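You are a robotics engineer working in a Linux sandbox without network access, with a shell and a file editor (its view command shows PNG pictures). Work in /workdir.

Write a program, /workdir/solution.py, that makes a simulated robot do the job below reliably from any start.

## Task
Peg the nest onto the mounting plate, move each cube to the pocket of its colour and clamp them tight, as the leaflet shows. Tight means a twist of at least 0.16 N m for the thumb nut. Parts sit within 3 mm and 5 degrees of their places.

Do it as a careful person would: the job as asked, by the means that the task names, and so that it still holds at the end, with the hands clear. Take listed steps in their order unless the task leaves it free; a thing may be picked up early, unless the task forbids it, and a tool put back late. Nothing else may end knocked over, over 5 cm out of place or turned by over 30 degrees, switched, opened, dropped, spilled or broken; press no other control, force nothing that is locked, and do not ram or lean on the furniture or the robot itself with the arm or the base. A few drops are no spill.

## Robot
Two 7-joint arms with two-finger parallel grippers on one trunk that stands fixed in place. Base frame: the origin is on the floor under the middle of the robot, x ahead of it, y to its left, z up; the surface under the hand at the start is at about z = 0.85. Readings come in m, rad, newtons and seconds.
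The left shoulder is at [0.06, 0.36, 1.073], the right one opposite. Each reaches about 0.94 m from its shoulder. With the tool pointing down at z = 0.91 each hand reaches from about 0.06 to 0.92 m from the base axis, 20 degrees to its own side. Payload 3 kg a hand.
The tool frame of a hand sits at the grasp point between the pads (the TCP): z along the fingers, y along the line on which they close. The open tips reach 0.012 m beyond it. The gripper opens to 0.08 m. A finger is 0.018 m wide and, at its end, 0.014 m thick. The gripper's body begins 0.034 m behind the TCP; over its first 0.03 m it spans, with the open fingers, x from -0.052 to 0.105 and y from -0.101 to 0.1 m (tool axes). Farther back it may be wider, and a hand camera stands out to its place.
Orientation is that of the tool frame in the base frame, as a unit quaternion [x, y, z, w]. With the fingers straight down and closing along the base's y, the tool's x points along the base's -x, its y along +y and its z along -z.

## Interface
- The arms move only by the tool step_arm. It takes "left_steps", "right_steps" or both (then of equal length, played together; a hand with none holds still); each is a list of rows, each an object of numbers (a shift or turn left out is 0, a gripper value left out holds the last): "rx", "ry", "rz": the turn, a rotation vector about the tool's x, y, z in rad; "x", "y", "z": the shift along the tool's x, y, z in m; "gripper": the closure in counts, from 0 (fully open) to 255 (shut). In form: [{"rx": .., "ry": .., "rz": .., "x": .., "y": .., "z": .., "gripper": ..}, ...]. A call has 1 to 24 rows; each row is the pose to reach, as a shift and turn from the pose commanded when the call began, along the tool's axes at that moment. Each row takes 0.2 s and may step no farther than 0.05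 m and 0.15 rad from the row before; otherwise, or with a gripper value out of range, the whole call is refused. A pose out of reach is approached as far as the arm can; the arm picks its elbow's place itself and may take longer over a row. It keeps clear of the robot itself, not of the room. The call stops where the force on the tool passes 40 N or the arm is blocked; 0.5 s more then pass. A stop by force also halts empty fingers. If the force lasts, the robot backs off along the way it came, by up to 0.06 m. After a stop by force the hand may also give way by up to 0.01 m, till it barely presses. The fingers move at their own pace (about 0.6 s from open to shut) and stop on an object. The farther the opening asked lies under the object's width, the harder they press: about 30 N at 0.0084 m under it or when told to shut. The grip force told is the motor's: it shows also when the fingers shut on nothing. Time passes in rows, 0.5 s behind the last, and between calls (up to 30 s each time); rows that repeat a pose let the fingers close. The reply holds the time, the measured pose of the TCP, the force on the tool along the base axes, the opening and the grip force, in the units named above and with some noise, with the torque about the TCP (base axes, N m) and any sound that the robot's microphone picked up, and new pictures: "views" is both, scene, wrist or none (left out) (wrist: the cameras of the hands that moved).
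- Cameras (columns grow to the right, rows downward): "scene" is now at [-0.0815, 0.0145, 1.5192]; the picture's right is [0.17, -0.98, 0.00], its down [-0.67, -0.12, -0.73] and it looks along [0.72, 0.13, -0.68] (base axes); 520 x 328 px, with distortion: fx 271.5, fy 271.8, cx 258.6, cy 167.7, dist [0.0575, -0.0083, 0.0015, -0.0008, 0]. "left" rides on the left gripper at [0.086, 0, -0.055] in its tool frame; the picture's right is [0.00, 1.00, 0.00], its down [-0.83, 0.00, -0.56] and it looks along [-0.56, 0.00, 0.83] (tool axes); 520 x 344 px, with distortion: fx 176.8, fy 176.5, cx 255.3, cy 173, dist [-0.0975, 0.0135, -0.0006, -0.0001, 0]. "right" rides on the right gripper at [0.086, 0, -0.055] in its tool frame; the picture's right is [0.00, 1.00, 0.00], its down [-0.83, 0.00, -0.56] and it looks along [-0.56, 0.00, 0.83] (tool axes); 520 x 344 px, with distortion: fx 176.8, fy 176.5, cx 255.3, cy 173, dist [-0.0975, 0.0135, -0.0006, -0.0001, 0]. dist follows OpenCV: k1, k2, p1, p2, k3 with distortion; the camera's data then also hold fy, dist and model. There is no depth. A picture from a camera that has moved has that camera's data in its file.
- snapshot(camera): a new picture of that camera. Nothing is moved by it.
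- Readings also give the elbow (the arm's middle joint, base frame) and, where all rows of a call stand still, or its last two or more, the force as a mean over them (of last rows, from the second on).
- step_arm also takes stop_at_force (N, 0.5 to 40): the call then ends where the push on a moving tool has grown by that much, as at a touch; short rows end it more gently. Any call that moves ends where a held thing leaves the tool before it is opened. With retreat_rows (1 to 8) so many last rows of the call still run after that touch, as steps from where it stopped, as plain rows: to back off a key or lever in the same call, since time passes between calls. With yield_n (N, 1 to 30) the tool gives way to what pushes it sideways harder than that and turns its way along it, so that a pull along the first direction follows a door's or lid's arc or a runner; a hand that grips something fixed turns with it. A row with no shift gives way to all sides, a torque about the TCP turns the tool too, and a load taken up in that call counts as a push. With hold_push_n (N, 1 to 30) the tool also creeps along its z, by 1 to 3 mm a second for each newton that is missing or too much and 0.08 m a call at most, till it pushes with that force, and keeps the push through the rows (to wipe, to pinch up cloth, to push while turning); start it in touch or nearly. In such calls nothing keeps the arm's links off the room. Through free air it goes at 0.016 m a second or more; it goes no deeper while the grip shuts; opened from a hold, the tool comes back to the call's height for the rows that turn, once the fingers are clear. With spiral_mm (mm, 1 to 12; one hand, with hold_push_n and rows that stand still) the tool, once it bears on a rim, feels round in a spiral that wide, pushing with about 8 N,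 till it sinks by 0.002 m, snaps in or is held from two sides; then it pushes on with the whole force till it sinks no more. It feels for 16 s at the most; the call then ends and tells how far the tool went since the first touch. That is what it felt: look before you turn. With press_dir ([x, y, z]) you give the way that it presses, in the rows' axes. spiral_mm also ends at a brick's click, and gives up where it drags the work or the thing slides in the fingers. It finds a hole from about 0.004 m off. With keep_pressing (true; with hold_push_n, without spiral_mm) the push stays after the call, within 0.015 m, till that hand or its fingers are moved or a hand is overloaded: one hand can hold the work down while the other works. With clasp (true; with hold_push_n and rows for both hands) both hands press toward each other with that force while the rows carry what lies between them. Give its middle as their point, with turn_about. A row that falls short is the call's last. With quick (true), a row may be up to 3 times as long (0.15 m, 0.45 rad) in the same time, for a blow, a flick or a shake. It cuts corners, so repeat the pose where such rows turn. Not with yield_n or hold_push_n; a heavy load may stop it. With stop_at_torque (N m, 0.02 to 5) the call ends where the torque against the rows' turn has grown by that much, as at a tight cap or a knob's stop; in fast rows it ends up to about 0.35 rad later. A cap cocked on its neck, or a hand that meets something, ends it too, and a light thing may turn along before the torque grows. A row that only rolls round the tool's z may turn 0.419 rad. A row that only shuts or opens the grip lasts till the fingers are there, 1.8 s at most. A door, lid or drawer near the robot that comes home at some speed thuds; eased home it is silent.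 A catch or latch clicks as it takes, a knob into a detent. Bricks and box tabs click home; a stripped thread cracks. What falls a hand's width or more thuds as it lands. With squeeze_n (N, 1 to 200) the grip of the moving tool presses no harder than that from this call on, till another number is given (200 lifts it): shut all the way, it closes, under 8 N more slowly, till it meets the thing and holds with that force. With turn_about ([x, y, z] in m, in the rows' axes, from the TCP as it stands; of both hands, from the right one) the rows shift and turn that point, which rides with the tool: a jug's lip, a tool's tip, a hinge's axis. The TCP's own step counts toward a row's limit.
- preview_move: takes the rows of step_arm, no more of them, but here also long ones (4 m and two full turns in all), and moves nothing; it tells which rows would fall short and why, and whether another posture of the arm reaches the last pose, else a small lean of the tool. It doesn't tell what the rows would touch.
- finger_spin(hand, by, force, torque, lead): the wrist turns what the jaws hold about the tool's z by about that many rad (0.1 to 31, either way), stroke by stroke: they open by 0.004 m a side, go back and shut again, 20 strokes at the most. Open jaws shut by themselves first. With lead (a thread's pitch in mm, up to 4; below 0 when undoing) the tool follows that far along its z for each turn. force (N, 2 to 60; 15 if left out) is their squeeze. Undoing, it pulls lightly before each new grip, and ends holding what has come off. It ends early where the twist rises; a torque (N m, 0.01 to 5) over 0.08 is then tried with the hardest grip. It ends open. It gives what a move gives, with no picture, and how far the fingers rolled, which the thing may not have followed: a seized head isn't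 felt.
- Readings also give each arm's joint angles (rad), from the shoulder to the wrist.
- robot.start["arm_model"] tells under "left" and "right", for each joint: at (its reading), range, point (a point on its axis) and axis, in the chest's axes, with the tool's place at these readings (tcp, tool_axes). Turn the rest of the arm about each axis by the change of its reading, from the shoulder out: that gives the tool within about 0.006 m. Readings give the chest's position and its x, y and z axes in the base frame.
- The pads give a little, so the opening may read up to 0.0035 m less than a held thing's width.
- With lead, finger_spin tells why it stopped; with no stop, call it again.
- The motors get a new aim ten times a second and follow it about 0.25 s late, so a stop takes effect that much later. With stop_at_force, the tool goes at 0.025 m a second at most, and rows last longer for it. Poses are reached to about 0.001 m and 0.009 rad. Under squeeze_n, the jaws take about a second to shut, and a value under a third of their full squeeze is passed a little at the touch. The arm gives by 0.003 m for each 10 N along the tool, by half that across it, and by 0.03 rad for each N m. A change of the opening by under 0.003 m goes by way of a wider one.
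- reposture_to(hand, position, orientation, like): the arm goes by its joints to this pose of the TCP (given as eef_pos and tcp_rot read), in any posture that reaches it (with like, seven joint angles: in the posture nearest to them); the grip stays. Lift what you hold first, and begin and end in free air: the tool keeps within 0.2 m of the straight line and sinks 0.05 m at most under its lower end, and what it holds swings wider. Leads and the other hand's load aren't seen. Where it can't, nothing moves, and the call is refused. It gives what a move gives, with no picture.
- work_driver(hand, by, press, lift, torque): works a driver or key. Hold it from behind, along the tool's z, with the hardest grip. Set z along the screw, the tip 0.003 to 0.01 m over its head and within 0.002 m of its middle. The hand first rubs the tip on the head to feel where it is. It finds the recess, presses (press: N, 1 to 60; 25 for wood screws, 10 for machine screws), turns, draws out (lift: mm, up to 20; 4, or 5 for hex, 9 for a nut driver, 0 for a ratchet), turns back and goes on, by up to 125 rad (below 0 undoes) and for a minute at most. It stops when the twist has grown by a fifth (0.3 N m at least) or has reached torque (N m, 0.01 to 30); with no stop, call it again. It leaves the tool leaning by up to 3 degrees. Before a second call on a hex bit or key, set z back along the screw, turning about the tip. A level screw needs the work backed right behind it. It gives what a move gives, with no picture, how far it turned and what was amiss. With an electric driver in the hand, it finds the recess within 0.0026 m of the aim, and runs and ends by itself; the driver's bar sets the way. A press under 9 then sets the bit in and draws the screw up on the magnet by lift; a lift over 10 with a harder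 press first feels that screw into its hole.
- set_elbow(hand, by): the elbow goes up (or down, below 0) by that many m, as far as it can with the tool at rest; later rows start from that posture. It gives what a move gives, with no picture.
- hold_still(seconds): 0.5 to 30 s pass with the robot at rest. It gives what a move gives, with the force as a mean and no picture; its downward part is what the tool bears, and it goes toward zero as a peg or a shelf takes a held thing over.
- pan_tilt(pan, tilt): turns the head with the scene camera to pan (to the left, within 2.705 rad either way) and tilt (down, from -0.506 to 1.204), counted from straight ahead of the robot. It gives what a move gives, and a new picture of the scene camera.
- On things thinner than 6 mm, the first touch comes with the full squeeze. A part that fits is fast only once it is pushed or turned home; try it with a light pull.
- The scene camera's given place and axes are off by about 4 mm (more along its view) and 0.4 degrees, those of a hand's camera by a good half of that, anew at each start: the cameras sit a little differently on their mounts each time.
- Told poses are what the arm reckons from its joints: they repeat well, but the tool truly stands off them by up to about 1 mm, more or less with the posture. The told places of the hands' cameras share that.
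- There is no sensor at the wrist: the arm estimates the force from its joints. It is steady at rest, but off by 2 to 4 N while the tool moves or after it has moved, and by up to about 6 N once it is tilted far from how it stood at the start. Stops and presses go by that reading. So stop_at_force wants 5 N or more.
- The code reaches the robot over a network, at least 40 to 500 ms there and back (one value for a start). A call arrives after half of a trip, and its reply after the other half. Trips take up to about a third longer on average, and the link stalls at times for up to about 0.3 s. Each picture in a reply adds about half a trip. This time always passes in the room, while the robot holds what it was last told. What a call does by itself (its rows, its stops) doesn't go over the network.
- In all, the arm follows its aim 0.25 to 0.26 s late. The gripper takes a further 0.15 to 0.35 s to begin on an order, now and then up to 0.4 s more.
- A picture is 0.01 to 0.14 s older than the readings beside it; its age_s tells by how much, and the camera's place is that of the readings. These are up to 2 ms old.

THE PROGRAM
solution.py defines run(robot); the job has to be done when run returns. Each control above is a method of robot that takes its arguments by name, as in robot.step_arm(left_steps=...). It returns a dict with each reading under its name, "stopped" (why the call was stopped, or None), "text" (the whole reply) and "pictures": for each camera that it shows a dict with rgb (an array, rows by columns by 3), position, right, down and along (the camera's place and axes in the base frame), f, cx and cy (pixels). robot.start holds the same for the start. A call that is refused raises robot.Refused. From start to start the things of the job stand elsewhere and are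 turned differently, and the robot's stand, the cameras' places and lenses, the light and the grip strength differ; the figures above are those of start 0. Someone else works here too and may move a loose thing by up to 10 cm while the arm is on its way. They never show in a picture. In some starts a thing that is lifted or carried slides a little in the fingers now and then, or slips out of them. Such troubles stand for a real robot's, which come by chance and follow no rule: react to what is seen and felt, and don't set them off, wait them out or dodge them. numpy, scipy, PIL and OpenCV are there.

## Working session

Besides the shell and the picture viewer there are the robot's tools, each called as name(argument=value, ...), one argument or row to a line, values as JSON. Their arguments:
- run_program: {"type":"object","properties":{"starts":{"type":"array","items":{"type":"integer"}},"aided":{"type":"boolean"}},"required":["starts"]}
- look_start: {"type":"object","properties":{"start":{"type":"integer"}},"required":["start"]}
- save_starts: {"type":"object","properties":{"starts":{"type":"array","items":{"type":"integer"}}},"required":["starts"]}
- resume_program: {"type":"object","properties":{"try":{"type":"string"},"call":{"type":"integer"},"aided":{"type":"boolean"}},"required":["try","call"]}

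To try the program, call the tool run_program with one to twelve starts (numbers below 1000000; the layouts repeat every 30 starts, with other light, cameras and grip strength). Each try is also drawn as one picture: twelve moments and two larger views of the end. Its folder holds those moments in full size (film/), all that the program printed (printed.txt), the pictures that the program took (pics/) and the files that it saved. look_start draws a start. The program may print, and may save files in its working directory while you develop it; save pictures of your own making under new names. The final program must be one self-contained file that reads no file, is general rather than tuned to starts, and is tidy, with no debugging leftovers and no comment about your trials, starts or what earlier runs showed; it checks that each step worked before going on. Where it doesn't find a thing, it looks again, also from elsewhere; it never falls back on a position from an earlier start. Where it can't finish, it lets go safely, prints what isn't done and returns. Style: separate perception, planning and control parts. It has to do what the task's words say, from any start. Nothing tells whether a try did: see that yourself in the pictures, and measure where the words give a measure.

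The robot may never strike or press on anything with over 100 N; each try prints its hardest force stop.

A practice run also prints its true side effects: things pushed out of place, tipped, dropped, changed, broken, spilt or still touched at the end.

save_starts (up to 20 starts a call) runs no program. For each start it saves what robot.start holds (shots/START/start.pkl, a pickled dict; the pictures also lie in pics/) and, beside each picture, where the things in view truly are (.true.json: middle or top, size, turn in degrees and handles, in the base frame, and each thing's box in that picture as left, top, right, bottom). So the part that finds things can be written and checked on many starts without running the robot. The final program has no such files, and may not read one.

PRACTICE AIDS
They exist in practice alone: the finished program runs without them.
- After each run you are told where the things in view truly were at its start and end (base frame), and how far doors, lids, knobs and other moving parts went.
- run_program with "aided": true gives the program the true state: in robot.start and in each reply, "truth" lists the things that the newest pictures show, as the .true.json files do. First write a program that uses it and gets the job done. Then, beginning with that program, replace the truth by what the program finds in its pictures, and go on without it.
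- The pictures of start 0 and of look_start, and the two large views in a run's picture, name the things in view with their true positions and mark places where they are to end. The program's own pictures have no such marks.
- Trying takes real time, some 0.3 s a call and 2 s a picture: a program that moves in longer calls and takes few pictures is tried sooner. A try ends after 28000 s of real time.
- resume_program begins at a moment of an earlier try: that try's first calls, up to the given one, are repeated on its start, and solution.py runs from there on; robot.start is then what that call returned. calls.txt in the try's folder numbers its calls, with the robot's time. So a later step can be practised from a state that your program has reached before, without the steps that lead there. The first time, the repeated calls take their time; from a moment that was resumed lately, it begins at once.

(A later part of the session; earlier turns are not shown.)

```bash
cd /workdir; cat dev/parts/40_fit.py dev/parts/45_nut.py dev/parts/50_find.py
```

```text
# --------------------------------------------------------------------------
# Perception: fitting a part's edges to pictures
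# --------------------------------------------------------------------------

# How far a fit may stray from its guess: shifts along, then turns about, x, y and z.
ON_TABLE = (0.02, 0.02, 0.001, 0.004, 0.004, 0.5)
ANY_POSE = (0.02, 0.02, 0.006, 0.1, 0.1, 0.5)
NUT_POSE = (0.01, 0.01, 0.006, 0.2, 0.2, 0.2)
SEATED_POSE = (0.01, 0.01, 0.0005, 0.02, 0.02, 0.1)
IN_HAND = (0.003, 0.0007, 0.004, 0.01, 0.1, 0.015)
NEARBY = (0.005, 0.005, 0.0003, 0.002, 0.002, 0.015)
IN_PLACE = (0.001, 0.001, 0.0003, 0.002, 0.002, 0.015)
CONFIRMED, GOOD_FIT = 0.45, 0.7
PIXEL_NOISE = 0.5
EDGE_EVIDENCE = 20      # the errors along an edge are alike, so a view counts as this many points at most


@dataclass
class Match:
    """A part's fitted pose, with the shares of its edges and faces that the pictures bear out."""
    part: Part
    pose: np.ndarray
    support: float
    colour: float
    count: int

    @property
    def quality(self):
        return self.support * self.colour if self.count >= 15 else 0.0


def edge_points(solids, spacing):
    """Points and tangents along the edges of the solids that are traced."""
    points, tangents = [], []
    for solid in (s for s in solids if s.traced):
        thin = solid.half[2] < 2 * SKIN
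        lines = []
        if solid.round:
            angles = np.linspace(0, 2 * math.pi, max(12, int(12 * solid.half[0] / spacing)), False)
            ring = np.column_stack([np.cos(angles), np.sin(angles), np.zeros_like(angles)])
            lines = [((ring + UP * side) * solid.half, np.cross(UP, ring))
                     for side in ((1,) if thin else (-1, 1))]
        else:
            for axis, corner in itertools.product(range(2 if thin else 3), CORNERS):
                count = max(1, int(2 * solid.half[axis] / spacing))
                steps = np.linspace(-1, 1, count + 2)[1:-1]
                line = np.insert(np.tile(corner, (count, 1)).astype(float), axis, steps, 1)
                if not thin or corner[1] > 0:
                    lines.append((line * solid.half, np.tile(np.eye(3)[axis], (count, 1))))
        points += [transform(solid.pose, line) for line, _ in lines]
        tangents += [along @ solid.pose[:3, :3].T for _, along in lines]
    return np.vstack(points), np.vstack(tangents)


def colour_step(paint_a, paint_b):
    """The way in which the colour changes from one paint to another; zeros if it is unknown."""
    a, b = PAINTS.get(paint_a), PAINTS.get(paint_b)
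    step = np.subtract(b or (0, 0, 0), a or (0, 0, 0)).astype(float)
    if a is None or b is None:
        step -= step.mean()
    return unit(step) if np.linalg.norm(step) > 0.1 else np.zeros(3)


def visible_edges(view, solids, others):
    """The solids' edges that show in a view: points, normals in the picture, colour steps."""
    distance = np.linalg.norm(solids[0].pose[:3, 3] - view.eye)
    points, tangents = edge_points(solids, min(0.004, 2.5 * distance / view.focal[0]))
    scene = solids + list(others) + view.hand
    rays = points - view.eye
    length = np.linalg.norm(rays, axis=1, keepdims=True)
    across = unit(np.cross(rays, tangents)) * length / view.focal[0]
    pixels = view.project(points)
    keep = view.contains(pixels, 4) & (cast(view.eye, rays, scene)[0] > 1 - 0.0007 / length[:, 0])
    sides = [cast(view.eye, rays + across * side, scene) for side in (-1.2, 1.2)]
    for depth, index, _ in sides + [cast(view.eye, rays + across * s, scene) for s in (-3, 3)]:
        keep &= (index < len(scene) - len(view.hand)) | (depth > 1.15)
    (_, index_a, face_a), (_, index_b, face_b) = sides
    paints = [solid.paint for solid in scene] + ["other"]
    keep &= (index_a != index_b) | (face_a != face_b)
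    keep &= (index_a >= 0) | (index_b >= 0)
    pairs = [(paints[a], paints[b]) for a, b in zip(index_a[keep], index_b[keep])]
    known = {pair: colour_step(*pair) for pair in set(pairs)}
    steps = np.array([known[pair] for pair in pairs]).reshape(-1, 3)
    points, pixels = points[keep], pixels[keep]
    along = unit(view.project(points + 1e-4 * tangents[keep]) - pixels)
    normals = along[:, ::-1] * (1, -1)
    normals *= np.sign(np.sum(normals * (view.project(points + across[keep]) - pixels), 1))[:, None]
    return points, normals, steps


def find_edges(view, points, normals, steps, reach):
    """Look along the normals for the edges: where they lie, and how clear they are (0 to 1)."""
    offsets = np.arange(-reach - 1.5, reach + 1.6, 0.5)
    along = normals[:, ::-1] * (1, -1)
    line = view.project(points)[:, None] + offsets[None, :, None] * normals[:, None]
    profile = np.mean([view.sample(line + s * along[:, None]) for s in (-0.8, 0, 0.8)], axis=0)
    change = profile[:, 2:] - profile[:, :-2]
    signed = np.einsum("nkc,nc->nk", change, steps)
    slope = np.where(steps.any(1)[:, None], signed, np.linalg.norm(change, axis=2))
    contrast = slope / (profile[:, 1:-1].mean(2) + 0.25)
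    before, here, after = slope[:, :-2], slope[:, 1:-1], slope[:, 2:]
    clear = np.maximum(contrast[:, 1:-1], 0)
    peak = (here >= before) & (here > after)
    merit = peak * clear / (clear + 0.15) * np.exp(-0.5 * (offsets[2:-2] / reach) ** 2)
    best = (np.arange(len(points)), merit.argmax(1))
    bend = np.minimum(before[best] - 2 * here[best] + after[best], -1e-9)
    offset = offsets[2:-2][best[1]] + np.clip(0.25 * (before[best] - after[best]) / bend, -0.5, 0.5)
    pixels = view.project(points) + offset[:, None] * normals
    return pixels, peak[best] * ramp(clear[best], 0.015, 0.07)


def observe(view, part, pose, reach, others=()):
    """The part's edges as a view shows them: own points, normals, pixels and weights."""
    points, normals, steps = visible_edges(view, placed(part.solids, pose), others)
    if not len(points):
        return points, normals, normals, np.zeros(0)
    pixels, weights = find_edges(view, points, normals, steps, reach)
    return transform(inverse(pose), points), normals, pixels, weights


def edge_errors(view, pose, seen, camera=None):
    points, normals, pixels, _ = seen
    return np.sum((view.project(transform(pose, points), camera) - pixels) * normals, axis=1)


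def nudged(pose, change, axes):
    return frame(pose[:3, 3] + axes @ change[:3], turn(axes @ change[3:]) @ pose[:3, :3])


def fit(part, guess, views, freedom, reach=5.0, axes=np.eye(3), others=(), start=np.zeros(6), lit=True):
    """Fit the part's edges to the views, beginning at the guess changed by `start`.

    Colours count only for a part that is `lit`, that is, not in the shade of the hand.
    """
    change, prior = np.array(start, float), np.diag(1 / np.square(freedom))
    for span in (reach, reach * 0.7, max(reach * 0.45, 1.5), 1.5, 1.5):
        seen = [observe(view, part, nudged(guess, change, axes), span, others) for view in views]
        weights = np.concatenate([s[3] * EDGE_EVIDENCE / max(s[3].sum(), EDGE_EVIDENCE) for s in seen])

        def errors(trial):
            pose = nudged(guess, trial, axes)
            return np.concatenate([edge_errors(view, pose, s) for view, s in zip(views, seen)])

        error = errors(change)
        slopes = np.column_stack([(errors(change + d) - error) / 1e-5 for d in np.eye(6) * 1e-5])
        step = np.zeros(6)
        for scale in np.geomspace(span * 0.7, max(span * 0.2, 0.4), 4):
            trust = weights / (1 + ((error + slopes @ step) / scale) ** 2) ** 2 / PIXEL_NOISE ** 2
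            step = -np.linalg.solve(slopes.T @ (slopes * trust[:, None]) + prior,
                                    slopes.T @ (trust * error) + prior @ change)
        change += step
    pose = nudged(guess, change, axes)
    hits = np.concatenate([s[3] for s in seen]) * ramp(np.abs(errors(change)), 1.2, 0.6)
    colour = colour_share(part, pose, views, others) if lit else 1.0
    return Match(part, pose, hits.sum() / max(len(hits), 1), colour, len(hits))


def fit_from(starts, part, guess, views, freedom, good, **options):
    """Fit from one start after the other till the quality is good; else the best of these fits."""
    matches = []
    for start in starts:
        matches.append(fit(part, guess, views, freedom, start=start, **options))
        if matches[-1].quality >= good:
            break
    return max(matches, key=lambda match: match.quality)


def starts_about(**changes):
    """Starts for a fit, the nearest first: all blends of the given changes of x, y, z, rx, ry and rz."""
    values = [(0.0,) + changes.get(name, ()) for name in ("x", "y", "z", "rx", "ry", "rz")]
    return sorted(itertools.product(*values), key=lambda s: math.hypot(*s[:3]) + 0.03 * math.hypot(*s[3:]))


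SETTLINGS = starts_about(z=(-0.005, 0.005), rx=(-0.25, 0.25), ry=(-0.25, 0.25))
SHIFTS = starts_about(x=(-0.005, 0.005), y=(-0.005, 0.005))
SLIDES = starts_about(x=(-0.005, 0.005), z=(0.005, 0.01, 0.015), ry=(-0.2, 0.2))


def fit_freely(part, guess, views, **options):
    """Fit a part that may also lie higher, lower or tilted."""
    return fit_from(SETTLINGS, part, guess, views, ANY_POSE, GOOD_FIT, **options)


def colour_share(part, pose, views, others=()):
    """The share of the part's visible painted tops that show their paint, for the worst paint."""
    solids, shares = placed(part.solids, pose), {}
    if part in NUTS:
        return float(ramp(gold_overlap(solids, views, others), 0.2, 0.7))
    spread = np.array([(x, y, 1) for x in np.linspace(-0.7, 0.7, 5) for y in np.linspace(-0.7, 0.7, 5)])
    for view, (number, solid) in itertools.product(views, enumerate(solids)):
        if solid.traced and solid.paint in PAINTS and solid.half[:2].min() > 0.007:
            points = transform(solid.pose, spread * solid.half * ((0.8, 0.8, 1) if solid.round else 1))
            first = cast(view.eye, points - view.eye, solids + list(others) + view.hand)[1]
            pixels = view.project(points)
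            pixels = pixels[(first == number) & view.contains(pixels)]
            if len(pixels):
                shares.setdefault(solid.paint, []).extend(likeness(solid.paint, view.sample(pixels)))
    return min((float(np.mean(s)) for s in shares.values() if len(s) >= 8), default=0.0)


def calibrate(views, poses):
    """The error of a hand camera's mount and the plate's pose, from views of the plate's holes."""
    seen = [observe(view, PLATE, pose, 1.5) for view, pose in zip(views, poses)]
    spread = np.array([0.003, 0.003, 0.005, 0.005, 0.005, 0.005])

    def plate(x):
        return upright(x[6], x[7], TABLE_Z + PLATE_HEIGHT, x[8])

    def errors(x):
        edges = [edge_errors(view, plate(x), s, corrected(view.told, x[:6])) * s[3] for view, s in zip(views, seen)]
        return np.concatenate(edges + [PIXEL_NOISE * x[:6] / spread])

    start = np.concatenate([np.zeros(6), poses[0][:2, 3], [yaw_of(poses[0])]])
    x = least_squares(errors, start, x_scale=0.001, loss="soft_l1", f_scale=PIXEL_NOISE).x
    return x[:6], plate(x)


# --------------------------------------------------------------------------
# Perception: the nut, which is small, glares and may lie any way up
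# --------------------------------------------------------------------------

PATCH = np.array([point for point in plane_grid(((-0.024, 0.024),) * 2, 0.0015, 0).reshape(-1, 3)
                  if np.linalg.norm(point) < 0.024])
# The tilts of its axis from which the nut is fitted, each with a number of headings.
NUT_TILTS = ((0, 1), (0.45, 6), (0.97, 8), (QUARTER, 12), (2.17, 8), (2.69, 6), (math.pi, 1))
UPTURNED_ODDS = 1.14    # the boss of an upturned nut has faint edges, which lower the support of a true fit


def gold_round(view, middle):
    """Points round a place, square to the line of sight, and how much each shows gold or glare."""
    sight = unit(middle - view.eye)
    across = unit(np.cross(sight, view.pose[:3, 1]))
    points = middle + PATCH @ [across, np.cross(sight, across), sight]
    rgb, seen = view.sample(view.project(points)), view.sees(points)
    gold = likeness("gold", rgb)
    glare = ramp(rgb[:, 1], 1.25, 1.55) * (1 - gold)
    return points[seen], gold[seen], glare[seen]


def gold_overlap(solids, views, others):
    """The share that a nut's outline and the patches of gold in the views have in common."""
    paints = np.array([solid.paint for solid in solids] + ["hidden"] * len(others) + ["beside"])
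    both = either = 0.0
    for view in views:
        points, gold, glare = gold_round(view, solids[0].pose[:3, 3])
        met = paints[cast(view.eye, points - view.eye, solids + list(others))[1]]
        inside, outside = met == "gold", np.isin(met, ("hidden", "beside"))
        both += gold[inside].sum() + min(glare[inside].sum(), 3 * gold[inside].sum())
        either += inside.sum() + gold[outside].sum()
    return both / max(either, 20)


def gold_middle(views, guess):
    """The place near a guess at which the lines of sight to the patches of gold meet."""
    middle = guess
    for _ in range(5):
        stiffness, pull = 0.01 * np.eye(3), 0.01 * guess
        for view in views:
            points, gold, glare = gold_round(view, middle)
            if gold.sum() > 10:
                sight = unit(np.average(points, 0, gold + 0.3 * glare) - view.eye)
                across = np.eye(3) - np.outer(sight, sight)
                stiffness, pull = stiffness + across, pull + across @ view.eye
        middle = np.linalg.solve(stiffness, pull)
    return middle


def in_stance(match, yaw):
    """A match of the nut, told in the stance that is nearest to how it lies; lying flat, it has the given yaw."""
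    tilt, (x, y, _) = tilt_of(match.pose), match.pose[:3, 2]
    own = upright(*match.pose[:3, 3], math.atan2(y, x)) @ frame(rotation=turn((0, tilt, 0)))
    nearest = round(tilt / QUARTER)
    part, pose = NUTS[nearest], own @ inverse((np.eye(4), ON_RIM, UPTURNED)[nearest])
    return replace(match, part=part, pose=pose if part is NUT_ON_RIM else pose @ upright(yaw=yaw - yaw_of(pose)))


def fit_nut(stance, guess, views, **options):
    """Fit the nut from all directions of its axis."""
    middle = gold_middle(views, (guess @ stance.solids[0].pose)[:3, 3])
    starts = [upright(*middle, heading) @ frame(rotation=turn((0, tilt, 0))) @ upright(z=-KNURL_Z)
              for tilt, count in NUT_TILTS for heading in np.linspace(0, 2 * math.pi, count, False)]
    matches = [in_stance(fit(NUT, start, views, NUT_POSE, **options), yaw_of(guess)) for start in starts]
    return max(matches, key=lambda match: match.quality * (UPTURNED_ODDS if match.part is UPTURNED_NUT else 1))


# --------------------------------------------------------------------------
# Perception: searching the table
# --------------------------------------------------------------------------

class TopView:
    """A view as seen from straight above on one level, turned so that its x lies along a yaw."""

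    def __init__(self, layers, origin, step, yaw):
        rows, columns = layers["seen"].shape
        cos, sin = abs(math.cos(yaw)), abs(math.sin(yaw))
        self.size = (int(columns * cos + rows * sin) + 1, int(columns * sin + rows * cos) + 1)
        spin = turn(UP * yaw)[:2, :2]
        self.warp = np.column_stack([spin, np.array([columns, rows]) / 2 - spin @ self.size / 2])
        self.layers, self.origin, self.step, self.turned = layers, origin, step, {}

    def __getitem__(self, name):
        if name not in self.turned:
            if name in ("edge x", "edge y"):
                slope = cv2.Sobel(self["rgb"], -1, int(name == "edge x"), int(name == "edge y")) / 4
                contrast = np.linalg.norm(slope, axis=2) / (self["rgb"].mean(2) + 0.25)
                self.turned[name] = contrast / (contrast + 0.12)
            else:
                if name not in self.layers:
                    self.layers[name] = likeness(name, self.layers["rgb"]) * self.layers["seen"]
                self.turned[name] = cv2.warpAffine(self.layers[name].astype(np.float32), self.warp, self.size,
                                                   flags=cv2.INTER_LINEAR | cv2.WARP_INVERSE_MAP)
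        return self.turned[name]

    def mean(self, name, width, length=None, at=(0, 0)):
        """For each cell, a layer's mean over a rectangle that lies `at` from that cell."""
        cells = [2 * int(round(s / self.step / 2 - 0.5 + 1e-6)) + 1 for s in (width, length or width)]
        x, y = (int(round(s / self.step)) for s in at)
        return np.roll(cv2.blur(self[name], tuple(max(c, 1) for c in cells)), (-y, -x), (0, 1))

    def place(self, row, column):
        return self.origin + self.warp @ (column, row, 1) * self.step


def plate_score(top):
    hole = top.mean("light", 0.04) - top.mean("light", 0.014)
    small = [top.mean("light", 0.018, at=at) - top.mean("light", 0.005, at=at) for _, at in PLATE_HOLES[1:]]
    lines = np.minimum(top.mean("edge x", 0.05, 0.12, (0.04, 0)), top.mean("edge x", 0.05, 0.12, (-0.04, 0)))
    return (np.minimum(hole, 0.8) + np.mean(np.clip(small, -0.1, 0.15), axis=0) * 5 - 2 * lines) * top.mean("seen", 0.1)


def nest_score(top):
    def patch(colour, i, j):
        at = (i * POCKET_OFFSET, j * POCKET_OFFSET)
        return 2 * top.mean(colour, 0.034, at=at) - 1.5 * top.mean(colour, 0.06, at=at)
    return sum(patch(*pocket) for pocket in POCKETS) / 4


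def clamp_score(top):
    arms = (top.mean("orange", 0.112, 0.014) + top.mean("orange", 0.014, 0.112)) / 2
    return arms - top.mean("orange", 0.12)


def nut_score(top):
    return top.mean("gold", 0.024) - top.mean("gold", 0.06)


def tray_score(top):
    return 2 * top.mean("tray", 0.17, 0.34) - top.mean("tray", 0.21, 0.38)


def cube_score(colour):
    def score(top):
        half = CUBE_SIZE / 2
        sides = [top.mean("edge x", 0.005, 0.04, (s * half, 0)) for s in (-1, 1)]
        sides += [top.mean("edge y", 0.04, 0.005, (0, s * half)) for s in (-1, 1)]
        rough = top.mean("edge x", 0.036) + top.mean("edge y", 0.036)
        outline = np.mean(np.sqrt(np.maximum(sides, 0)), axis=0) ** 2
        return (outline - rough * 0.7 + 0.2) * top.mean(colour, 0.044) ** 2 * top.mean("seen", 0.06) ** 2
    return score


@dataclass(frozen=True)
class Search:
    """How a part is looked for and when it counts as found."""
    score: object       # rates each cell of a TopView as the part's place
    rest: float         # the height of the part's origin when it lies on the table
    level: float        # the height over its origin at which the score looks
    yaws: np.ndarray
    freedom: tuple
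    least_score: float
    least_quality: float


SEARCHES = {
    PLATE: Search(plate_score, TABLE_Z + PLATE_HEIGHT, 0, np.radians(np.arange(-12, 13, 3)),
                  (0.02, 0.02, 0.004, 0.01, 0.01, 0.5), 0.3, 0.65),
    NEST: Search(nest_score, TABLE_Z + 0.011, FLOOR_Z, np.radians(np.arange(0, 360, 10)), ANY_POSE, 0.3, 0.45),
    CLAMP: Search(clamp_score, TABLE_Z + 0.002, ARM_HEIGHT, np.radians(np.arange(0, 90, 6)),
                  (0.02, 0.02, 0.004, 0.03, 0.03, 0.5), 0.3, 0.45),
    **dict.fromkeys(NUTS, Search(nut_score, TABLE_Z, 0.012, np.zeros(1), (0.02, 0.02, 0.003, 0.2, 0.2, 0.01), 0.2, 0.3)),
    TRAY: Search(tray_score, TABLE_Z, 0.008, np.radians(np.arange(0, 180, 10)), ON_TABLE, 0.3, 0.15),
    **{part: Search(cube_score(colour), TABLE_Z, CUBE_SIZE, np.radians(np.arange(0, 90, 6)),
                    (0.02, 0.02, 0.002, 0.004, 0.004, 0.5), 0.2, 0.72 if colour == "white" else 0.55)
       for colour, part in CUBES.items()},
}


def around(pose, radius):
    return tuple((middle - radius, middle + radius) for middle in pose[:2, 3])


def candidates(part, view, area, lift, screens, count=4):
    """The likeliest poses of a part in one view, if it lies flat, `lift` over the table."""
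    search, step = SEARCHES[part], 0.002
    points = plane_grid(area, step, search.rest + search.level + lift)
    coarse = points[::3, ::3]
    seen = view.sees(coarse.reshape(-1, 3)).reshape(coarse.shape[:2])
    seen &= np.linalg.norm(coarse - view.eye, axis=2) < 2.8 * (view.eye[2] - TABLE_Z)
    seen &= cast(view.eye, coarse.reshape(-1, 3) - view.eye, screens)[0].reshape(seen.shape) > 1
    if not seen.any():
        return []
    rows, columns = (slice(3 * i.min(), 3 * i.max() + 3) for i in np.nonzero(seen))
    points = points[rows, columns]
    seen = np.kron(seen, np.ones((3, 3)))[rows, columns][:points.shape[0], :points.shape[1]]
    rgb = view.sample(view.project(points))
    layers = {"rgb": rgb, "light": np.log(rgb[..., 1]), "seen": seen}
    found = []
    for yaw in search.yaws:
        top = TopView(layers, points[0, 0, :2], step, yaw)
        score = search.score(top).astype(np.float32) * (top["seen"] > 0.5)
        peaks = (score >= cv2.dilate(score, np.ones((15, 15)))) & (score > search.least_score)
        found += [(score[r, c], upright(*top.place(r, c), search.rest + lift, yaw))
                  for r, c in zip(*np.nonzero(peaks))]
    best = []
    for _, pose in sorted(found, key=lambda item: -item[0]):
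        if len(best) < count and all(flat_distance(pose, other) > 0.012 for other in best):
            best.append(pose)
    return best


def find(part, view, area=WORK_AREA, lift=0.0, others=(), askew=False):
    """The places in an area where a view shows the part, which lies flat unless it may be `askew`."""
    search, matches = SEARCHES[part], []
    for guess in candidates(part, view, area, lift, others):
        reach = np.clip(0.006 * view.focal[0] / np.linalg.norm(guess[:3, 3] - view.eye), 3, 8)
        match = fit(part, guess, [view], search.freedom, reach, others=others)
        if askew and match.quality < search.least_quality and match.colour > 0.6:
            match = fit_freely(part, guess, [view], reach=reach, others=others)
        matches += [match] if match.quality >= search.least_quality else []
    return matches
```

```bash
cd /workdir; cat dev/parts/60_plan.py dev/parts/70_control.py
```

```text
# --------------------------------------------------------------------------
# Planning
# --------------------------------------------------------------------------

TOOL_DOWN = frame(rotation=np.diag([-1.0, 1.0, -1.0]))
VIEW_CENTRE = 0.072             # how far beyond the TCP a hand camera's axis meets the tool's
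MEETING = (0.54, 0.0, 1.14)     # where a part is passed from hand to hand
HAND_CAMERA = np.array([0.086, 0.0, -0.055])
WRIST_BACK, WRIST_ASIDE, WRIST_REACH, ROLL_RANGE = 0.207, 0.088, 0.714, math.radians(153)
TRAVEL_ROOM, GRASP_ROOM, POST_HEIGHT, MOST_FITTING_LEAN = 0.018, 0.0015, 1.15, 0.2
LOW_THINGS = box(3.0, 3.0, (TABLE_Z - 0.1, TABLE_Z + 0.04))     # where a thing may have been moved to unseen


def backed_off(tool, distance):
    return tool @ frame((0, 0, -distance))


def straight(start, goal, step, swing=0.0):
    """Poses along a straight line, which swing about the vertical and lean by the rest of the turn."""
    lean = turn_vector(turn(-UP * swing) @ goal[:3, :3] @ start[:3, :3].T)
    shift = goal[:3, 3] - start[:3, 3]
    count = math.ceil(max(np.linalg.norm(shift) / step, (abs(swing) + np.linalg.norm(lean)) / 0.14, 1))
    return [frame(start[:3, 3] + shift * t, turn(UP * swing * t) @ turn(lean * t) @ start[:3, :3])
            for t in np.arange(1, count + 1) / count]


def clearance(solids, obstacles):
    """The least gap between two sets of solids along their separating axes; below 0 they overlap."""
    if not obstacles:
        return np.inf
    a, b = (np.array([s.pose for s in group]) for group in (solids, obstacles))
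    half_a, half_b = (np.array([s.half for s in group]) for group in (solids, obstacles))
    axes_a, axes_b = np.broadcast_arrays(a[:, None, :3, :3].swapaxes(2, 3), b[None, :, :3, :3].swapaxes(2, 3))
    crossed = np.cross(axes_a[:, :, :, None], axes_b[:, :, None]).reshape(len(a), len(b), 9, 3)
    axes = unit(np.concatenate([axes_a, axes_b, crossed], axis=2))
    apart = np.abs(axes @ (b[None, :, :3, 3] - a[:, None, :3, 3])[..., None])
    for own, half, group, shape in ((axes_a, half_a, solids, (-1, 1, 1, 1)), (axes_b, half_b, obstacles, (-1, 1, 1))):
        spans = np.abs(axes @ own.swapaxes(2, 3)) * half.reshape(shape[:-1] + (3,))
        flat = np.where(np.reshape([s.round for s in group], shape),
                        np.hypot(spans[..., :1], spans[..., 1:2]), spans[..., :1] + spans[..., 1:2])
        apart -= flat + spans[..., 2:]
    return float(np.where(np.linalg.norm(axes, axis=3) > 0.5, apart[..., 0], -1).max(2).min())


@dataclass(frozen=True)
class Arm:
    """What an arm reaches and the room that it takes."""
    side: str
    sign: int

    @property
    def shoulder(self):
        return np.array([0.06, 0.36 * self.sign, 1.073])

    def post(self, x, aside):
        """The tool pointing down, high over the table on this arm's own side."""
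        return upright(x, aside * self.sign, POST_HEIGHT) @ TOOL_DOWN

    def meeting(self, giving):
        """The poses by which this hand comes to face the other, crosswise to it: upright, tipped, and there."""
        ready = self.post(MEETING[0], 0.24) @ upright(yaw=0 if giving else self.sign * -QUARTER)
        there = frame(MEETING, turn((-self.sign * QUARTER, 0, 0)) @ ready[:3, :3])
        return ready, backed_off(there, 0.1), there

    def _wrist(self, tool):
        """The way from the shoulder to the wrist, and from there out to the tool's axis."""
        axis = tool[:3, 2]
        offset = tool[:3, 3] - WRIST_BACK * axis - self.shoulder
        outward = unit(offset - axis * (offset @ axis))
        return offset - WRIST_ASIDE * outward, outward

    def slack(self, tool):
        return WRIST_REACH - np.linalg.norm(self._wrist(tool)[0])

    def azimuth(self, pose):
        x, y, _ = pose[:3, 3] - self.shoulder
        return math.atan2(y, x)

    def roll(self, tool):
        """The last joint's angle from the middle of its range."""
        outward = self._wrist(tool)[1]
        return wrap(math.atan2(-outward @ tool[:3, 1], -outward @ tool[:3, 0]) + self.sign * QUARTER / 2)

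    def reaches(self, *tools):
        return all(self.slack(tool) > 0 and abs(self.roll(tool)) < ROLL_RANGE for tool in tools)

    def drawn_in(self, tool):
        """The pose, moved level toward the shoulder by as much as it is out of reach."""
        return shifted(tool, 1.1 * min(self.slack(tool), 0) * unit(self._wrist(tool)[0] * (1, 1, 0)))

    def solids(self, tool, gap):
        """The fingers, the hand and the forearm; in line with the tool, the forearm may roll any way."""
        offset = self._wrist(tool)[0]
        slope = frame(rotation=turn((0, -math.asin(offset[2] / np.linalg.norm(offset)), 0)))
        wrist = upright(*(self.shoulder + offset), math.atan2(offset[1], offset[0])) @ slope
        rolled = [ROLLED_FOREARM] if tool[:3, 2] @ unit(offset) > 0.6 else []
        return placed(finger_solids(gap) + HAND_BODY + rolled, tool) + [FOREARM.moved(wrist)]

    def path(self, start, goal, step=0.04):
        """Poses along a straight line, turning the way round that the last joint allows."""
        swing = self.roll(goal) + self.azimuth(goal) - self.roll(start) - self.azimuth(start)
        return straight(start, goal, step, swing)


ARMS = (Arm("left", 1), Arm("right", -1))


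def route(arm, start, goal, gap, load, things, walls):
    """Poses up, back, across, out and down, no higher and no farther back than the hand and its load need.

    The load's solids are given in the tool's frame.  Things are passed over, walls are passed in front of.
    """
    def clear(tools, obstacles, room):
        return all(clearance(arm.solids(tool, gap) + placed(load, tool), obstacles) > room for tool in tools)

    def leg(a, b, step):
        return [] if np.array_equal(a, b) else [arm.drawn_in(tool) for tool in arm.path(a, b, step)]

    narrowest = min(0.005, *(clearance(arm.solids(end, gap) + placed(load, end), walls) for end in (start, goal)))
    heights = np.arange(min(start[2, 3], goal[2, 3]), 1.3, 0.012)
    for height, retreat in sorted(itertools.product(heights, (0, 0.04, 0.08, 0.14)), key=sum):
        front = max(start[0, 3], goal[0, 3]) - retreat
        tops = [raised(end, max(height - end[2, 3], 0)) for end in (start, goal)]
        a, b = (shifted(top, (min(front - top[0, 3], 0), 0, 0)) for top in tops)
        if clear(tops, things + [LOW_THINGS], TRAVEL_ROOM) and clear(map(arm.drawn_in, (a, b)), walls, TRAVEL_ROOM):
            up, back, across = leg(start, tops[0], 0.025), leg(tops[0], a, 0.02), leg(a, b, 0.03)
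            out, down = leg(b, tops[1], 0.02), leg(tops[1], goal, 0.025)
            if (clear(across, walls, TRAVEL_ROOM) and clear(up + back + out + down, walls, narrowest - 0.002)
                    and clear(back + across + out, things + [LOW_THINGS], TRAVEL_ROOM)):
                return up + back + across + out + down
    return None


def viewpoint(arm, target, yaw, distance, obstacles, pitch=0.0):
    """A free pose from which the hand camera sees a point, leaning back as far as the reach needs."""
    sight = unit(np.array([0, 0, VIEW_CENTRE]) - HAND_CAMERA)
    spot = frame(target)
    heading = upright(yaw=arm.azimuth(spot))
    for lean, farther in itertools.product(np.arange(0, 1.0, 0.1), (0, 0.03, 0.06, 0.1)):
        tool = (spot @ heading @ frame(rotation=turn((0, -lean, 0)) @ turn(UP * yaw)) @ TOOL_DOWN
                @ frame(rotation=turn((0, pitch, 0))) @ frame(-HAND_CAMERA - sight * (distance + farther)))
        if arm.reaches(tool) and clearance(arm.solids(tool, FULL_GAP), obstacles) > TRAVEL_ROOM:
            return tool
    return None


def lookouts(arms, spot, distance, obstacles):
    """Arms and poses from which to see a spot from several sides, the easiest first."""
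    found = [(arm, viewpoint(arm, spot[:3, 3], yaw, distance, obstacles + [TABLE]))
             for arm in arms for yaw in np.arange(-2.4, 2.5, 0.8)]
    return sorted(((arm, tool) for arm, tool in found if tool is not None),
                  key=lambda item: strain(*item) + 2 * tilt_of(item[1] @ TOOL_DOWN))


def second_looks(view, spot, obstacles, count=3):
    """A few lookouts that see a spot along lines well apart from a view's and from each other's."""
    sights, chosen = [unit(spot[:3, 3] - view.eye)], []
    for arm, tool in lookouts(ARMS, spot, 0.23, obstacles):
        sight = unit(spot[:3, 3] - transform(tool, HAND_CAMERA))
        if len(chosen) < count and max(sight @ other for other in sights) < math.cos(0.5):
            sights.append(sight)
            chosen.append((arm, tool))
    return chosen


@dataclass(frozen=True)
class Stretch:
    """How a grasp departs from the plain one, to get at a part that is far off or hemmed in."""
    lean: float = 0.0       # of the tool about the line on which the pads close
    inset: float = 0.0      # of the TCP from the part's axis, toward the hand
    skew: float = 0.0       # of the pads from square; in shutting they turn the part
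    level: bool = False     # whether a tilted part is taken as if it lay flat


@dataclass(frozen=True)
class Grip:
    """How a part is taken: the TCP on its axis, the pads on faces that lie `width` apart."""
    width: float
    heights: tuple      # of the TCP over the part's origin, the best first
    yaws: np.ndarray
    openings: tuple     # the widest first
    most_inset: float = 0.0
    most_skew: float = 0.0
    topple: float = 0.0     # the lean with which the part is set down, so that it falls over

    def stretches(self, tilted):
        """The stretches that this grip bears, the mildest first."""
        blends = itertools.product((0, 0.25, 0.4, 0.52, 0.64, 0.75, 0.87, 1.0), (0, 0.5, 1), (0, -0.5, 0.5, -1, 1))
        ranked = sorted(blends, key=lambda blend: blend[0] + 0.6 * blend[1] ** 2 + 0.8 * blend[2] ** 2)
        return dict.fromkeys(Stretch(lean, inset * self.most_inset * (lean > 0), skew * self.most_skew, level)
                             for lean, inset, skew in ranked for level in (False, tilted))


ALL_ROUND = np.linspace(0, 2 * math.pi, 32, False)
GRIPS = {
    NEST: Grip(POST_WIDTH, (0.065,), QUARTER * (np.arange(4) + 0.5), (0.05, 0.03)),
    CLAMP: Grip(HUB_WIDTH, (0.0225, 0.025), QUARTER * np.arange(4), (0.06, 0.044)),
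    NUT: Grip(NUT_WIDTH, (0.016, 0.019, 0.0215), ALL_ROUND, (0.056, 0.044, 0.036)),
    UPTURNED_NUT: Grip(NUT_WIDTH, (0.0142, 0.0165), ALL_ROUND, (0.056, 0.044, 0.036)),
    NUT_ON_RIM: Grip(NUT_WIDTH, (0.017, 0.02), np.array([0, math.pi]), (0.056, 0.044, 0.036), most_skew=0.3, topple=0.7),
    **{part: Grip(CUBE_SIZE, (0.046,), QUARTER * np.arange(4), (FULL_GAP, 0.068, 0.058), 0.021, 0.4)
       for part in CUBES.values()},
}


@dataclass(frozen=True)
class Grasp:
    arm: Arm
    hold: np.ndarray    # the tool in the frame of the part as it lies
    held: np.ndarray    # the part in the tool's frame once the fingers are shut
    opening: float
    cost: float


def grasps(arm, part, pose, obstacles, stretch=Stretch()):
    """The ways in which an arm can take a part."""
    grip, below = GRIPS[part], [TABLE] + placed(part.hull, pose)
    waist = upright(z=grip.heights[0] - TIP_REACH / 2)
    squared = (levelled(pose @ waist) @ inverse(waist) if stretch.level else pose) @ upright(yaw=stretch.skew)
    for yaw, side in itertools.product(grip.yaws, (-1, 1) if stretch.lean else (0,)):
        options, leaning = [], frame((-side * stretch.inset, 0, 0), turn((0, side * stretch.lean, 0)))
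        for (rank, height), opening in itertools.product(enumerate(grip.heights), grip.openings):
            tool = squared @ upright(z=height, yaw=yaw) @ TOOL_DOWN @ leaning
            stations = [tool, backed_off(tool, 0.025), backed_off(tool, VIEW_CENTRE), raised(tool, 0.03)]
            if arm.reaches(*stations) and clearance(arm.solids(tool, opening), below) > GRASP_ROOM:
                room = min(clearance(arm.solids(station, opening), obstacles) for station in stations)
                if room > GRASP_ROOM and clearance(placed(jaw_sweep(opening), tool), obstacles) > GRASP_ROOM:
                    cost = 0.01 / min(room, (opening - grip.width) / 2, 0.015) + 0.5 * rank + strain(arm, tool)
                    held = frame(rotation=turn((0, grip.topple, 0))) @ inverse(tool) @ squared
                    options.append(Grasp(arm, inverse(pose) @ tool, held, opening, cost))
        if options:
            yield min(options, key=lambda grasp: grasp.cost)


def strain(arm, tool):
    """How unwelcome a pose is: the last joint far from its middle, the arm stretched or across the body."""
    across = ramp(-arm.sign * arm.azimuth(tool), 0.5, 1.0)
    return float(0.15 * arm.roll(tool) ** 2 + ramp(arm.slack(tool), 0.05, 0) + across)


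def alike(part, pose):
    """The poses in which a part is as good as in this one."""
    return [pose @ upright(yaw=yaw) for yaw in np.arange(0, 2 * math.pi - 1e-6, part.period)]


def landings(arm, part, hold, goals, height, obstacles, least_room=0.0):
    """The goals at which an arm can set a held part down from a height, each with its cost."""
    gap = GRIPS[part].width + 0.006
    for goal in goals:
        tool = goal @ hold
        if arm.reaches(tool, raised(tool, height)):
            room = min(clearance(arm.solids(raised(tool, up), gap), obstacles) for up in (0, 0.02, height))
            if room > least_room:
                yield strain(arm, tool) + 0.004 / (np.clip(room, 0, 0.01) + 0.004), goal


def best_landing(arm, part, hold, goals, height, obstacles):
    """The best goal for a part that is in the fingers already and may just brush by; None if there is none."""
    options = landings(arm, part, hold, goals, height, obstacles, -0.002)
    return min(options, key=lambda landing: landing[0], default=(None, None))[1]


def resting_place(arm, part, pose, hold, spots, obstacles):
    """The first of some spots on which an arm can set a part down, as a pose of the part."""
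    for spot in spots:
        yaw = yaw_of(pose) + arm.azimuth(spot) - arm.azimuth(pose)
        goals = [spot @ upright(yaw=yaw + extra) for extra in (0, 0.4, -0.4)]
        for _, goal in landings(arm, part, hold, goals, 0.04, obstacles):
            if arm.slack(goal @ hold) > 0.02:
                return goal
    return None


def plan_fitting(arms, part, pose, seat, height, obstacles):
    """The best grasp with which a part goes straight to its seat; None if there is none."""
    options = [replace(grasp, cost=grasp.cost + cost)
               for arm in arms for grasp in grasps(arm, part, pose, obstacles)
               for cost, _ in landings(arm, part, grasp.hold, alike(part, seat), height, obstacles)]
    return min(options, key=lambda grasp: grasp.cost, default=None)


def plan_relay(arms, part, pose, spots, obstacles):
    """The mildest grasp with which a part goes to one of some spots; None if there is none."""
    for rank, stretch in enumerate(GRIPS[part].stretches(tilt_of(pose) > 0.05)):
        options = [grasp for arm in arms for grasp in grasps(arm, part, pose, obstacles, stretch)]
        for grasp in sorted(options, key=lambda grasp: grasp.cost):
            if resting_place(grasp.arm, part, pose, inverse(grasp.held), spots, obstacles) is not None:
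                return replace(grasp, cost=grasp.cost + 10 + 0.2 * rank)
    return None


def free_spots(part, pose, plate, seat, obstacles):
    """Roomy places on the table from which an arm gets a part to its seat, the nearest first."""
    x, y, _ = plate[:3, 3]
    grid = plane_grid(((x - 0.24, x + 0.16), (y - 0.42, y + 0.5)), 0.03, SEARCHES[part].rest)
    arms = [arm for arm in ARMS if arm.slack(raised(seat, 0.12) @ TOOL_DOWN) > 0.005]
    radius = max(np.linalg.norm(solid.half[:2]) for solid in part.hull)
    room = [cylinder(2 * radius + 0.07, (-0.01, 0.1), "other")]
    spots = [upright(*point) for point in grid.reshape(-1, 3)]
    spots = [spot for spot in spots if any(arm.slack(raised(spot, 0.1) @ TOOL_DOWN) > 0.05 for arm in arms)
             and flat_distance(spot, pose) > 0.05 and clearance(placed(room, spot), obstacles) > 0]
    return sorted(spots, key=lambda spot: flat_distance(spot, pose))


# --------------------------------------------------------------------------
# Control
# --------------------------------------------------------------------------

MAX_ROWS, SETTLE_ROWS = 24, 3
SHUT = 255
TOUCH_N = 8.0


class Trouble(Exception):
    """A step failed in a way that calls for a fresh look and another try."""


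def closure(gap):
    return int(np.clip(round(SHUT * (1 - gap / FULL_GAP)), 0, SHUT))


def rows_to(start, poses):
    """Rows that take the tool from one pose through others."""
    steps = (inverse(start) @ pose for pose in poses)
    return [dict(zip(("x", "y", "z", "rx", "ry", "rz"), map(float, (*step[:3, 3], *turn_vector(step[:3, :3])))))
            for step in steps]


class Hand:
    """One arm with its gripper and camera."""

    def __init__(self, robot, arm):
        self.robot, self.arm, self.side = robot, arm, arm.side
        self.reply = robot.start
        self.correction = np.zeros(6)   # of the camera's mount
        self.bias = np.zeros(3)         # makes the places that the two arms reckon agree
        self.aim = self.pose            # the pose last commanded, from which rows count

    @property
    def pose(self):
        rotation = Rotation.from_quat(self.reply[self.side + "_tcp_rot"]).as_matrix()
        return frame(self.reply[self.side + "_eef_pos"] + self.bias, rotation)

    @property
    def gap(self):
        return self.reply[self.side + "_finger_gap"]

    @property
    def twist(self):
        return self.reply[self.side + "_torque"][2]

    def adjust(self, correction, shift):
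        self.correction, self.bias, self.aim = correction, self.bias + shift, shifted(self.aim, shift)

    def holds(self, width):
        return self.gap > width - 0.004

    def look(self):
        picture = self.robot.snapshot(camera=self.side)["pictures"][self.side]
        return View(picture, self.correction, self.bias, placed(finger_solids(self.gap) + HAND_BODY[:1], self.pose))

    def _order(self, control, **arguments):
        try:
            self.reply = control(**arguments)
        except self.robot.Refused as refusal:
            raise Trouble("the robot refused a move: %s" % refusal) from refusal

    def follow(self, poses, settle=0, gripper=None, **options):
        """Go through the poses; False if the call was stopped or the last pose was missed."""
        poses = list(poses) or [self.aim]
        poses += poses[-1:] * settle
        while poses:
            count = len(poses) if len(poses) <= MAX_ROWS else min(MAX_ROWS, len(poses) - settle - 1)
            rows = rows_to(self.aim, poses[:count])
            if gripper is not None:
                rows[0]["gripper"] = gripper
            self._order(self.robot.step_arm, **{self.side + "_steps": rows}, **options)
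            self.aim, poses = poses[count - 1], poses[count:]
            if self.reply["stopped"] or np.linalg.norm((self.aim - self.pose)[:3, 3]) > 0.008:
                self.aim = self.pose
                return False
        return True

    def glide(self, poses, gripper=None):
        """Go through free air and come to rest; there the measured pose tells what is commanded."""
        arrived = self.follow(poses, SETTLE_ROWS, gripper)
        error = inverse(self.aim) @ self.pose
        if np.linalg.norm(error[:3, 3]) > 0.0007 or np.linalg.norm(turn_vector(error[:3, :3])) > 0.004:
            self.aim = self.pose
        return arrived

    def glide_to(self, goal, step=0.02):
        return self.glide(self.arm.path(self.aim, goal, step))

    def tip_to(self, goal, step=0.03):
        """Glide with the least turn, for poses in which the tool does not point down."""
        return self.glide(straight(self.aim, goal, step))

    def feel(self, goal, step=0.005, settle=0):
        """Move slowly and stop at a touch."""
        return self.follow(self.arm.path(self.aim, goal, step), settle, stop_at_force=TOUCH_N)

    def open(self, gap):
        self.follow([], settle=2, gripper=closure(gap))

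    def shut(self):
        self.follow([], gripper=SHUT)

    def wait(self):
        self.follow([], settle=SETTLE_ROWS)

    def feel_for_hole(self):
        """Push down and feel round in a spiral till the held part sinks."""
        down = (-self.pose[2, :3]).tolist()
        self._order(self.robot.step_arm, **{self.side + "_steps": [{"z": 0.0}] * 5},
                    hold_push_n=10, spiral_mm=5, press_dir=down)
        self.aim = self.pose

    def spin(self):
        """Screw on what lies between the fingers; True once it has stopped the fingers."""
        self._order(self.robot.finger_spin, hand=self.side, by=31, force=25, torque=0.25, lead=THREAD_PITCH_MM)
        self.aim = self.pose
        return bool(self.reply["stopped"])

    def _roll(self, step):
        self.follow([self.aim @ upright(yaw=step)])
        return self.twist

    def wring(self):
        """Turn a knurled nut on with the hardest grip; the twist at which the pads slip, or 0 if it follows them.

        Pads that slip round the nut are forced apart by each corner of its rim, and there they twist hardest.
        """
        idle = np.mean([self._roll(0.03) for _ in range(6)])
        self.shut()
        twists, gaps = [], []
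        for count in range(36):
            twists.append(self._roll(0.06) - idle)
            gaps.append(self.gap)
            if count > 18 and gaps[-1] - min(gaps[-4:]) > 0.00055:
                return float(np.mean(sorted(twists)[-4:]))
        return 0.0
```

```bash
cd /workdir; cat dev/parts/75_scene.py; cat dev/t_plan.py dev/x_drop.py
```

```text
# --------------------------------------------------------------------------
# What is known about the table
# --------------------------------------------------------------------------

# The levels over the table on which a dropped thing may lie, and the room that work on the fixture takes.
FIXTURE_LIFTS = PLATE_HEIGHT + np.array([0, POCKET_Z, RIM_Z, CLAMP_Z, CLAMP_Z + HUB_HEIGHT, STUD_Z - STUD_LEAD_IN])
FIXTURE_ROOM = [box(0.165, 0.165, (0, 0.2))]


@dataclass(eq=False)
class Thing:
    part: Part
    pose: np.ndarray = None     # where it is, or else where it was last
    known: bool = False
    seated: bool = False

    def put(self, pose, stance=None):
        self.part, self.pose, self.known = stance or self.part, pose, True


@dataclass(eq=False)
class Seat:
    """Where a part goes."""
    part: Part
    base: Thing
    place: np.ndarray   # in the base's frame
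    depth: float        # how far the part goes down between other parts
    thing: Thing = None

    @property
    def pose(self):
        return levelled(self.base.pose) @ self.place

    @property
    def hover(self):
        """The height from which the part is lined up."""
        return self.depth + 0.04

    def wants(self, thing):
        return kind(thing.part) is self.part

    def takes(self, thing):
        """Whether a thing sits here as it should."""
        if thing.part is not self.part or not thing.known:
            return False
        error = inverse(self.pose) @ thing.pose
        aside, height = np.linalg.norm(error[:2, 3]), error[2, 3]
        if thing.part is NUT:
            return aside < 0.006 and HUB_HEIGHT - self.place[2, 3] - 0.004 < height < 0.004 and tilt_of(error) < 0.2
        return (aside < 0.003 and abs(height) < 0.004 and tilt_of(error) < 0.07
                and abs(wrap(yaw_of(error), self.part.period)) < 0.08)


class Scene:
    """The places of all things, kept up to date from views."""

    def __init__(self):
        self.plate, self.tray, self.nest, self.clamp, self.nut = map(Thing, (PLATE, TRAY, NEST, CLAMP, NUT))
        self.cubes = [Thing(CUBES[colour]) for colour, _, _ in POCKETS]
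        self.parts = [self.nest, *self.cubes, self.clamp, self.nut]
        self.things = [self.plate, self.tray] + self.parts
        self.seats = [Seat(NEST, self.plate, upright(), PEG_LENGTH)]
        self.seats += [Seat(CUBES[colour], self.nest, upright(i * POCKET_OFFSET, j * POCKET_OFFSET, POCKET_Z),
                            RIM_Z - POCKET_Z) for colour, i, j in POCKETS]
        self.seats += [Seat(CLAMP, self.nest, upright(z=CLAMP_Z, yaw=QUARTER / 2), STUD_Z - CLAMP_Z),
                       Seat(NUT, self.clamp, upright(z=STUD_Z - STUD_LEAD_IN - CLAMP_Z), STUD_LEAD_IN)]

    @property
    def loose(self):
        return [thing for thing in self.parts if not thing.seated]

    def _known(self, left_out):
        return [thing for thing in self.things if thing.known and thing not in left_out]

    @property
    def backdrop(self):
        return placed(BACKDROP, self.plate.pose) if self.plate.known else []

    def hulls(self, *left_out):
        return [solid for thing in self._known(left_out) for solid in placed(thing.part.hull, thing.pose)]

    def obstacles(self, *left_out):
        return self.backdrop + self.hulls(*left_out)

    def screens(self, thing):
        """What may hide a thing from a camera."""
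        return self.obstacles(thing, self.plate, self.tray, self.nest)

    def strays(self):
        """Loose things that lie on the fixture, the highest first."""
        room = placed(FIXTURE_ROOM, self.plate.pose)
        things = [t for t in self.loose if t.known and clearance(placed(t.part.hull, t.pose), room) < 0]
        return sorted(things, key=lambda thing: -thing.pose[2, 3])

    def _matches(self, thing, view, area, lift=0.0, askew=False):
        """Where a view shows a thing; places that others of its kind take do not count."""
        taken = [other.pose for other in self._known([thing]) if other.part is thing.part]
        return [match for match in find(kind(thing.part), view, area, lift, self.screens(thing), askew)
                if all(np.linalg.norm((match.pose - pose)[:3, 3]) > 0.035 for pose in taken)]

    def search(self, thing, view, area=WORK_AREA):
        """Look for a thing that lies flat in an area of the table."""
        matches = self._matches(thing, view, area)
        if matches:
            best = max(matches, key=lambda match: match.quality)
            thing.put(best.pose, best.part)
        return bool(matches)

    def sightings(self, thing, view):
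        """Where a thing that has dropped may lie, on the table or on the fixture; one view leaves the level open."""
        levels = [(WORK_AREA, 0.0)] + [(around(self.plate.pose, 0.16), lift) for lift in FIXTURE_LIFTS]
        return [match for area, lift in levels for match in self._matches(thing, view, area, lift, True)]

    def locate(self, thing, sightings, views):
        """Measure a thing at that one of its sightings which the last view bears out best."""
        screens = self.screens(thing)
        best = max(sightings, key=lambda s: s.quality * (0.1 + colour_share(s.part, s.pose, views[-1:], screens)))
        thing.put(best.pose, best.part)
        return self.measure(thing, views)

    def confirm(self, thing, view):
        """Whether a view shows a thing about where it was; its pose is refined."""
        match = fit(thing.part, thing.pose, [view], SEARCHES[thing.part].freedom, 6.0, others=self.screens(thing))
        if match.quality >= CONFIRMED:
            thing.put(match.pose)
        return match.quality >= CONFIRMED

    def measure(self, thing, views):
        """Take a thing's stance, height and tilt as well, from near views; the last of them must still show it."""
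        screens = self.screens(thing)
        match = (fit_nut if thing.part in NUTS else fit_freely)(thing.part, thing.pose, views, others=screens)
        last = fit(match.part, match.pose, views[-1:], IN_PLACE, 2.0, others=screens)
        if min(match.quality, last.quality) < CONFIRMED:
            return False
        flat = tilt_of(match.pose) < (0.2 if match.part in NUTS else 0.03)
        thing.put(levelled(match.pose) if flat else match.pose, match.part)
        self._measure_tray(thing, views)
        return True

    def _measure_tray(self, thing, views):
        """Place the tray better where its rim may be in the way of fingers that take a thing."""
        tray = self.tray
        if tray.known and clearance(placed(thing.part.hull, thing.pose), placed(TRAY.hull, tray.pose)) < 0.04:
            match = fit_from(SHIFTS, TRAY, tray.pose, views, NEARBY, 0.6, others=self.screens(tray), lit=False)
            if match.quality > 0.5:
                tray.put(match.pose)

    def follow_up(self, view):
        """Keep track of loose things near a camera, which someone may have moved."""
        for thing in self.loose:
            if (thing.known and np.linalg.norm(thing.pose[:3, 3] - view.eye) < 0.35
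                    and view.sees(thing.pose[None, :3, 3]).all() and not self.confirm(thing, view)):
                self.search(thing, view, around(thing.pose, 0.18))

    def line_up(self, base, view, screens):
        """Refine the pose of what a part is about to go onto, by as much as a view shows of it."""
        if base is not self.plate:
            match = fit(base.part, base.pose, [view], IN_PLACE, 4.0, others=self.screens(base) + screens)
            if match.quality >= CONFIRMED:
                base.put(match.pose)

    def fill(self, seat):
        """Whether a seat has its part; such a part is placed better by the seat than by a picture."""
        if seat.thing is not None and not seat.takes(seat.thing):
            seat.thing.seated, seat.thing = False, None
        for thing in self.loose:
            if seat.thing is None and seat.takes(thing):
                seat.thing, thing.seated = thing, True
                thing.put(levelled(thing.pose) if thing.part is NUT else seat.pose)
        return seat.thing is not None


from t_lib import *
import json
def layout(s):
    T={}
    for c in ('scene','left','right'):
        for t in json.load(open(f'shots/{s}/pics/000_{c}.true.json'))['things']:
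            T[(t['name'],tuple(t.get('centre',())))]=t
    T=list(T.values())
    tray=[t for t in T if 'tray' in t['name']][0]['centre']
    plate=upright(tray[0]-0.05,tray[1]-0.31,0.865)
    things=[[NAMES[t['name']],truepose(t)] for t in T if t['name'] in NAMES]
    fixed=placed(PLATE.hull+BACKDROP,plate)+placed(TRAY.hull,upright(tray[0],tray[1],0.85))
    return plate,things,fixed
if __name__=='__main__':
  for s in (map(int,sys.argv[1:]) if sys.argv[1:] else range(30)):
    plate,things,fixed=layout(s)
    steps=[(NEST,plate,0.048)]+[(CUBES[c],plate@upright(i*POCKET_OFFSET,j*POCKET_OFFSET,POCKET_Z),0.048) for c,i,j in POCKETS]+[(CLAMP,plate@upright(0,0,0.056,QUARTER/2),0.077),(NUT,plate@upright(0,0,STUD_Z-0.008),0.048)]
    done=set();o=[];t0=time.time()
    for part,seat,h in steps:
        k=min((k for k,t in enumerate(things) if t[0] is part and k not in done),key=lambda k:things[k][1][0,3])
        if part is NUT and things[k][1][2,3]<0.849: things[k][1]=things[k][1]@frame((0,0,0.008))@frame(rotation=things[k][1][:3,:3].T@turn((0,0.3,0))@things[k][1][:3,:3])@frame((0,0,-0.008))
        for _ in range(3):
            obs=fixed+[x for n,t in enumerate(things) if n!=k for x in placed(t[0].hull,t[1])]
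            pose=things[k][1]
            g=plan_fitting(ARMS,part,pose,seat,h,obs); final=g is not None
            if not final:
                spots=free_spots(part,pose,plate,seat,obs); g=plan_relay(ARMS,part,pose,spots,obs)
            if g is None: o.append(part.name+' NONE'); things[k][1]=seat;break
            goal=seat if final else resting_place(g.arm,part,pose,inverse(g.held),spots,obs)
            lean=math.degrees(math.acos(min(1,-g.hold[2,2])))
            o.append(f"{part.name.split()[0 if 'cube' in part.name else -1][:2]}:{g.arm.side[0]}{g.cost:.1f}"+('' if final else f"[{lean:.0f},{np.hypot(*g.hold[:2,3])*1000:.0f},s{np.linalg.norm(turn_vector((g.hold@g.held)[:3,:3])):.1f},o{g.opening*1000:.0f}>{goal[0,3]:.2f},{goal[1,3]:.2f}]"))
            things[k][1]=goal
            if final: break
        done.add(k)
    print(s,f'{time.time()-t0:.0f}s',' '.join(o))

# ---- injected drops ----
import random as _rnd
_DROPS = dict(DROPS_HERE)
_go = Job.go
def _go2(self, hand, goal, gap=None):
    load = self.load
    name = load.thing.part.name.split()[-1] if load and load.hand is hand else None
    if not hasattr(self, '_rnd'): self._rnd = _rnd.Random(int(abs(hand.robot.start['left_eef_pos'][0] + hand.robot.start['right_eef_pos'][1]) * 1e5) + SEED_HERE)
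    if _DROPS.get(name, 0) > 0 and load.thing.part is not UPTURNED_NUT and not getattr(load, '_went', False):
        poses = route(hand.arm, hand.aim, goal, hand.gap, placed(load.thing.part.hull, load.held), self.scene.hulls(), self.scene.backdrop)
        if poses:
            _DROPS[name] -= 1
            poses = poses[:24]; k = self._rnd.randrange(2, max(3, min(len(poses) - 1, 12)))
            poses = poses[:k + 4]; k = min(k, len(poses) - 1)
            rows = rows_to(hand.aim, poses); rows[k]['gripper'] = closure(hand.gap + 0.008)
            hand.reply = hand.robot.step_arm(**{hand.side + '_steps': rows}); hand.aim = hand.pose
            hand.wait(); hand.shut()
            L('DROP', name, 'row', k, poses[k][:3, 3])
            raise Trouble('injected drop of the ' + name)
    if load: load._went = True
    return _go(self, hand, goal, gap)
Job.go = _go2
```

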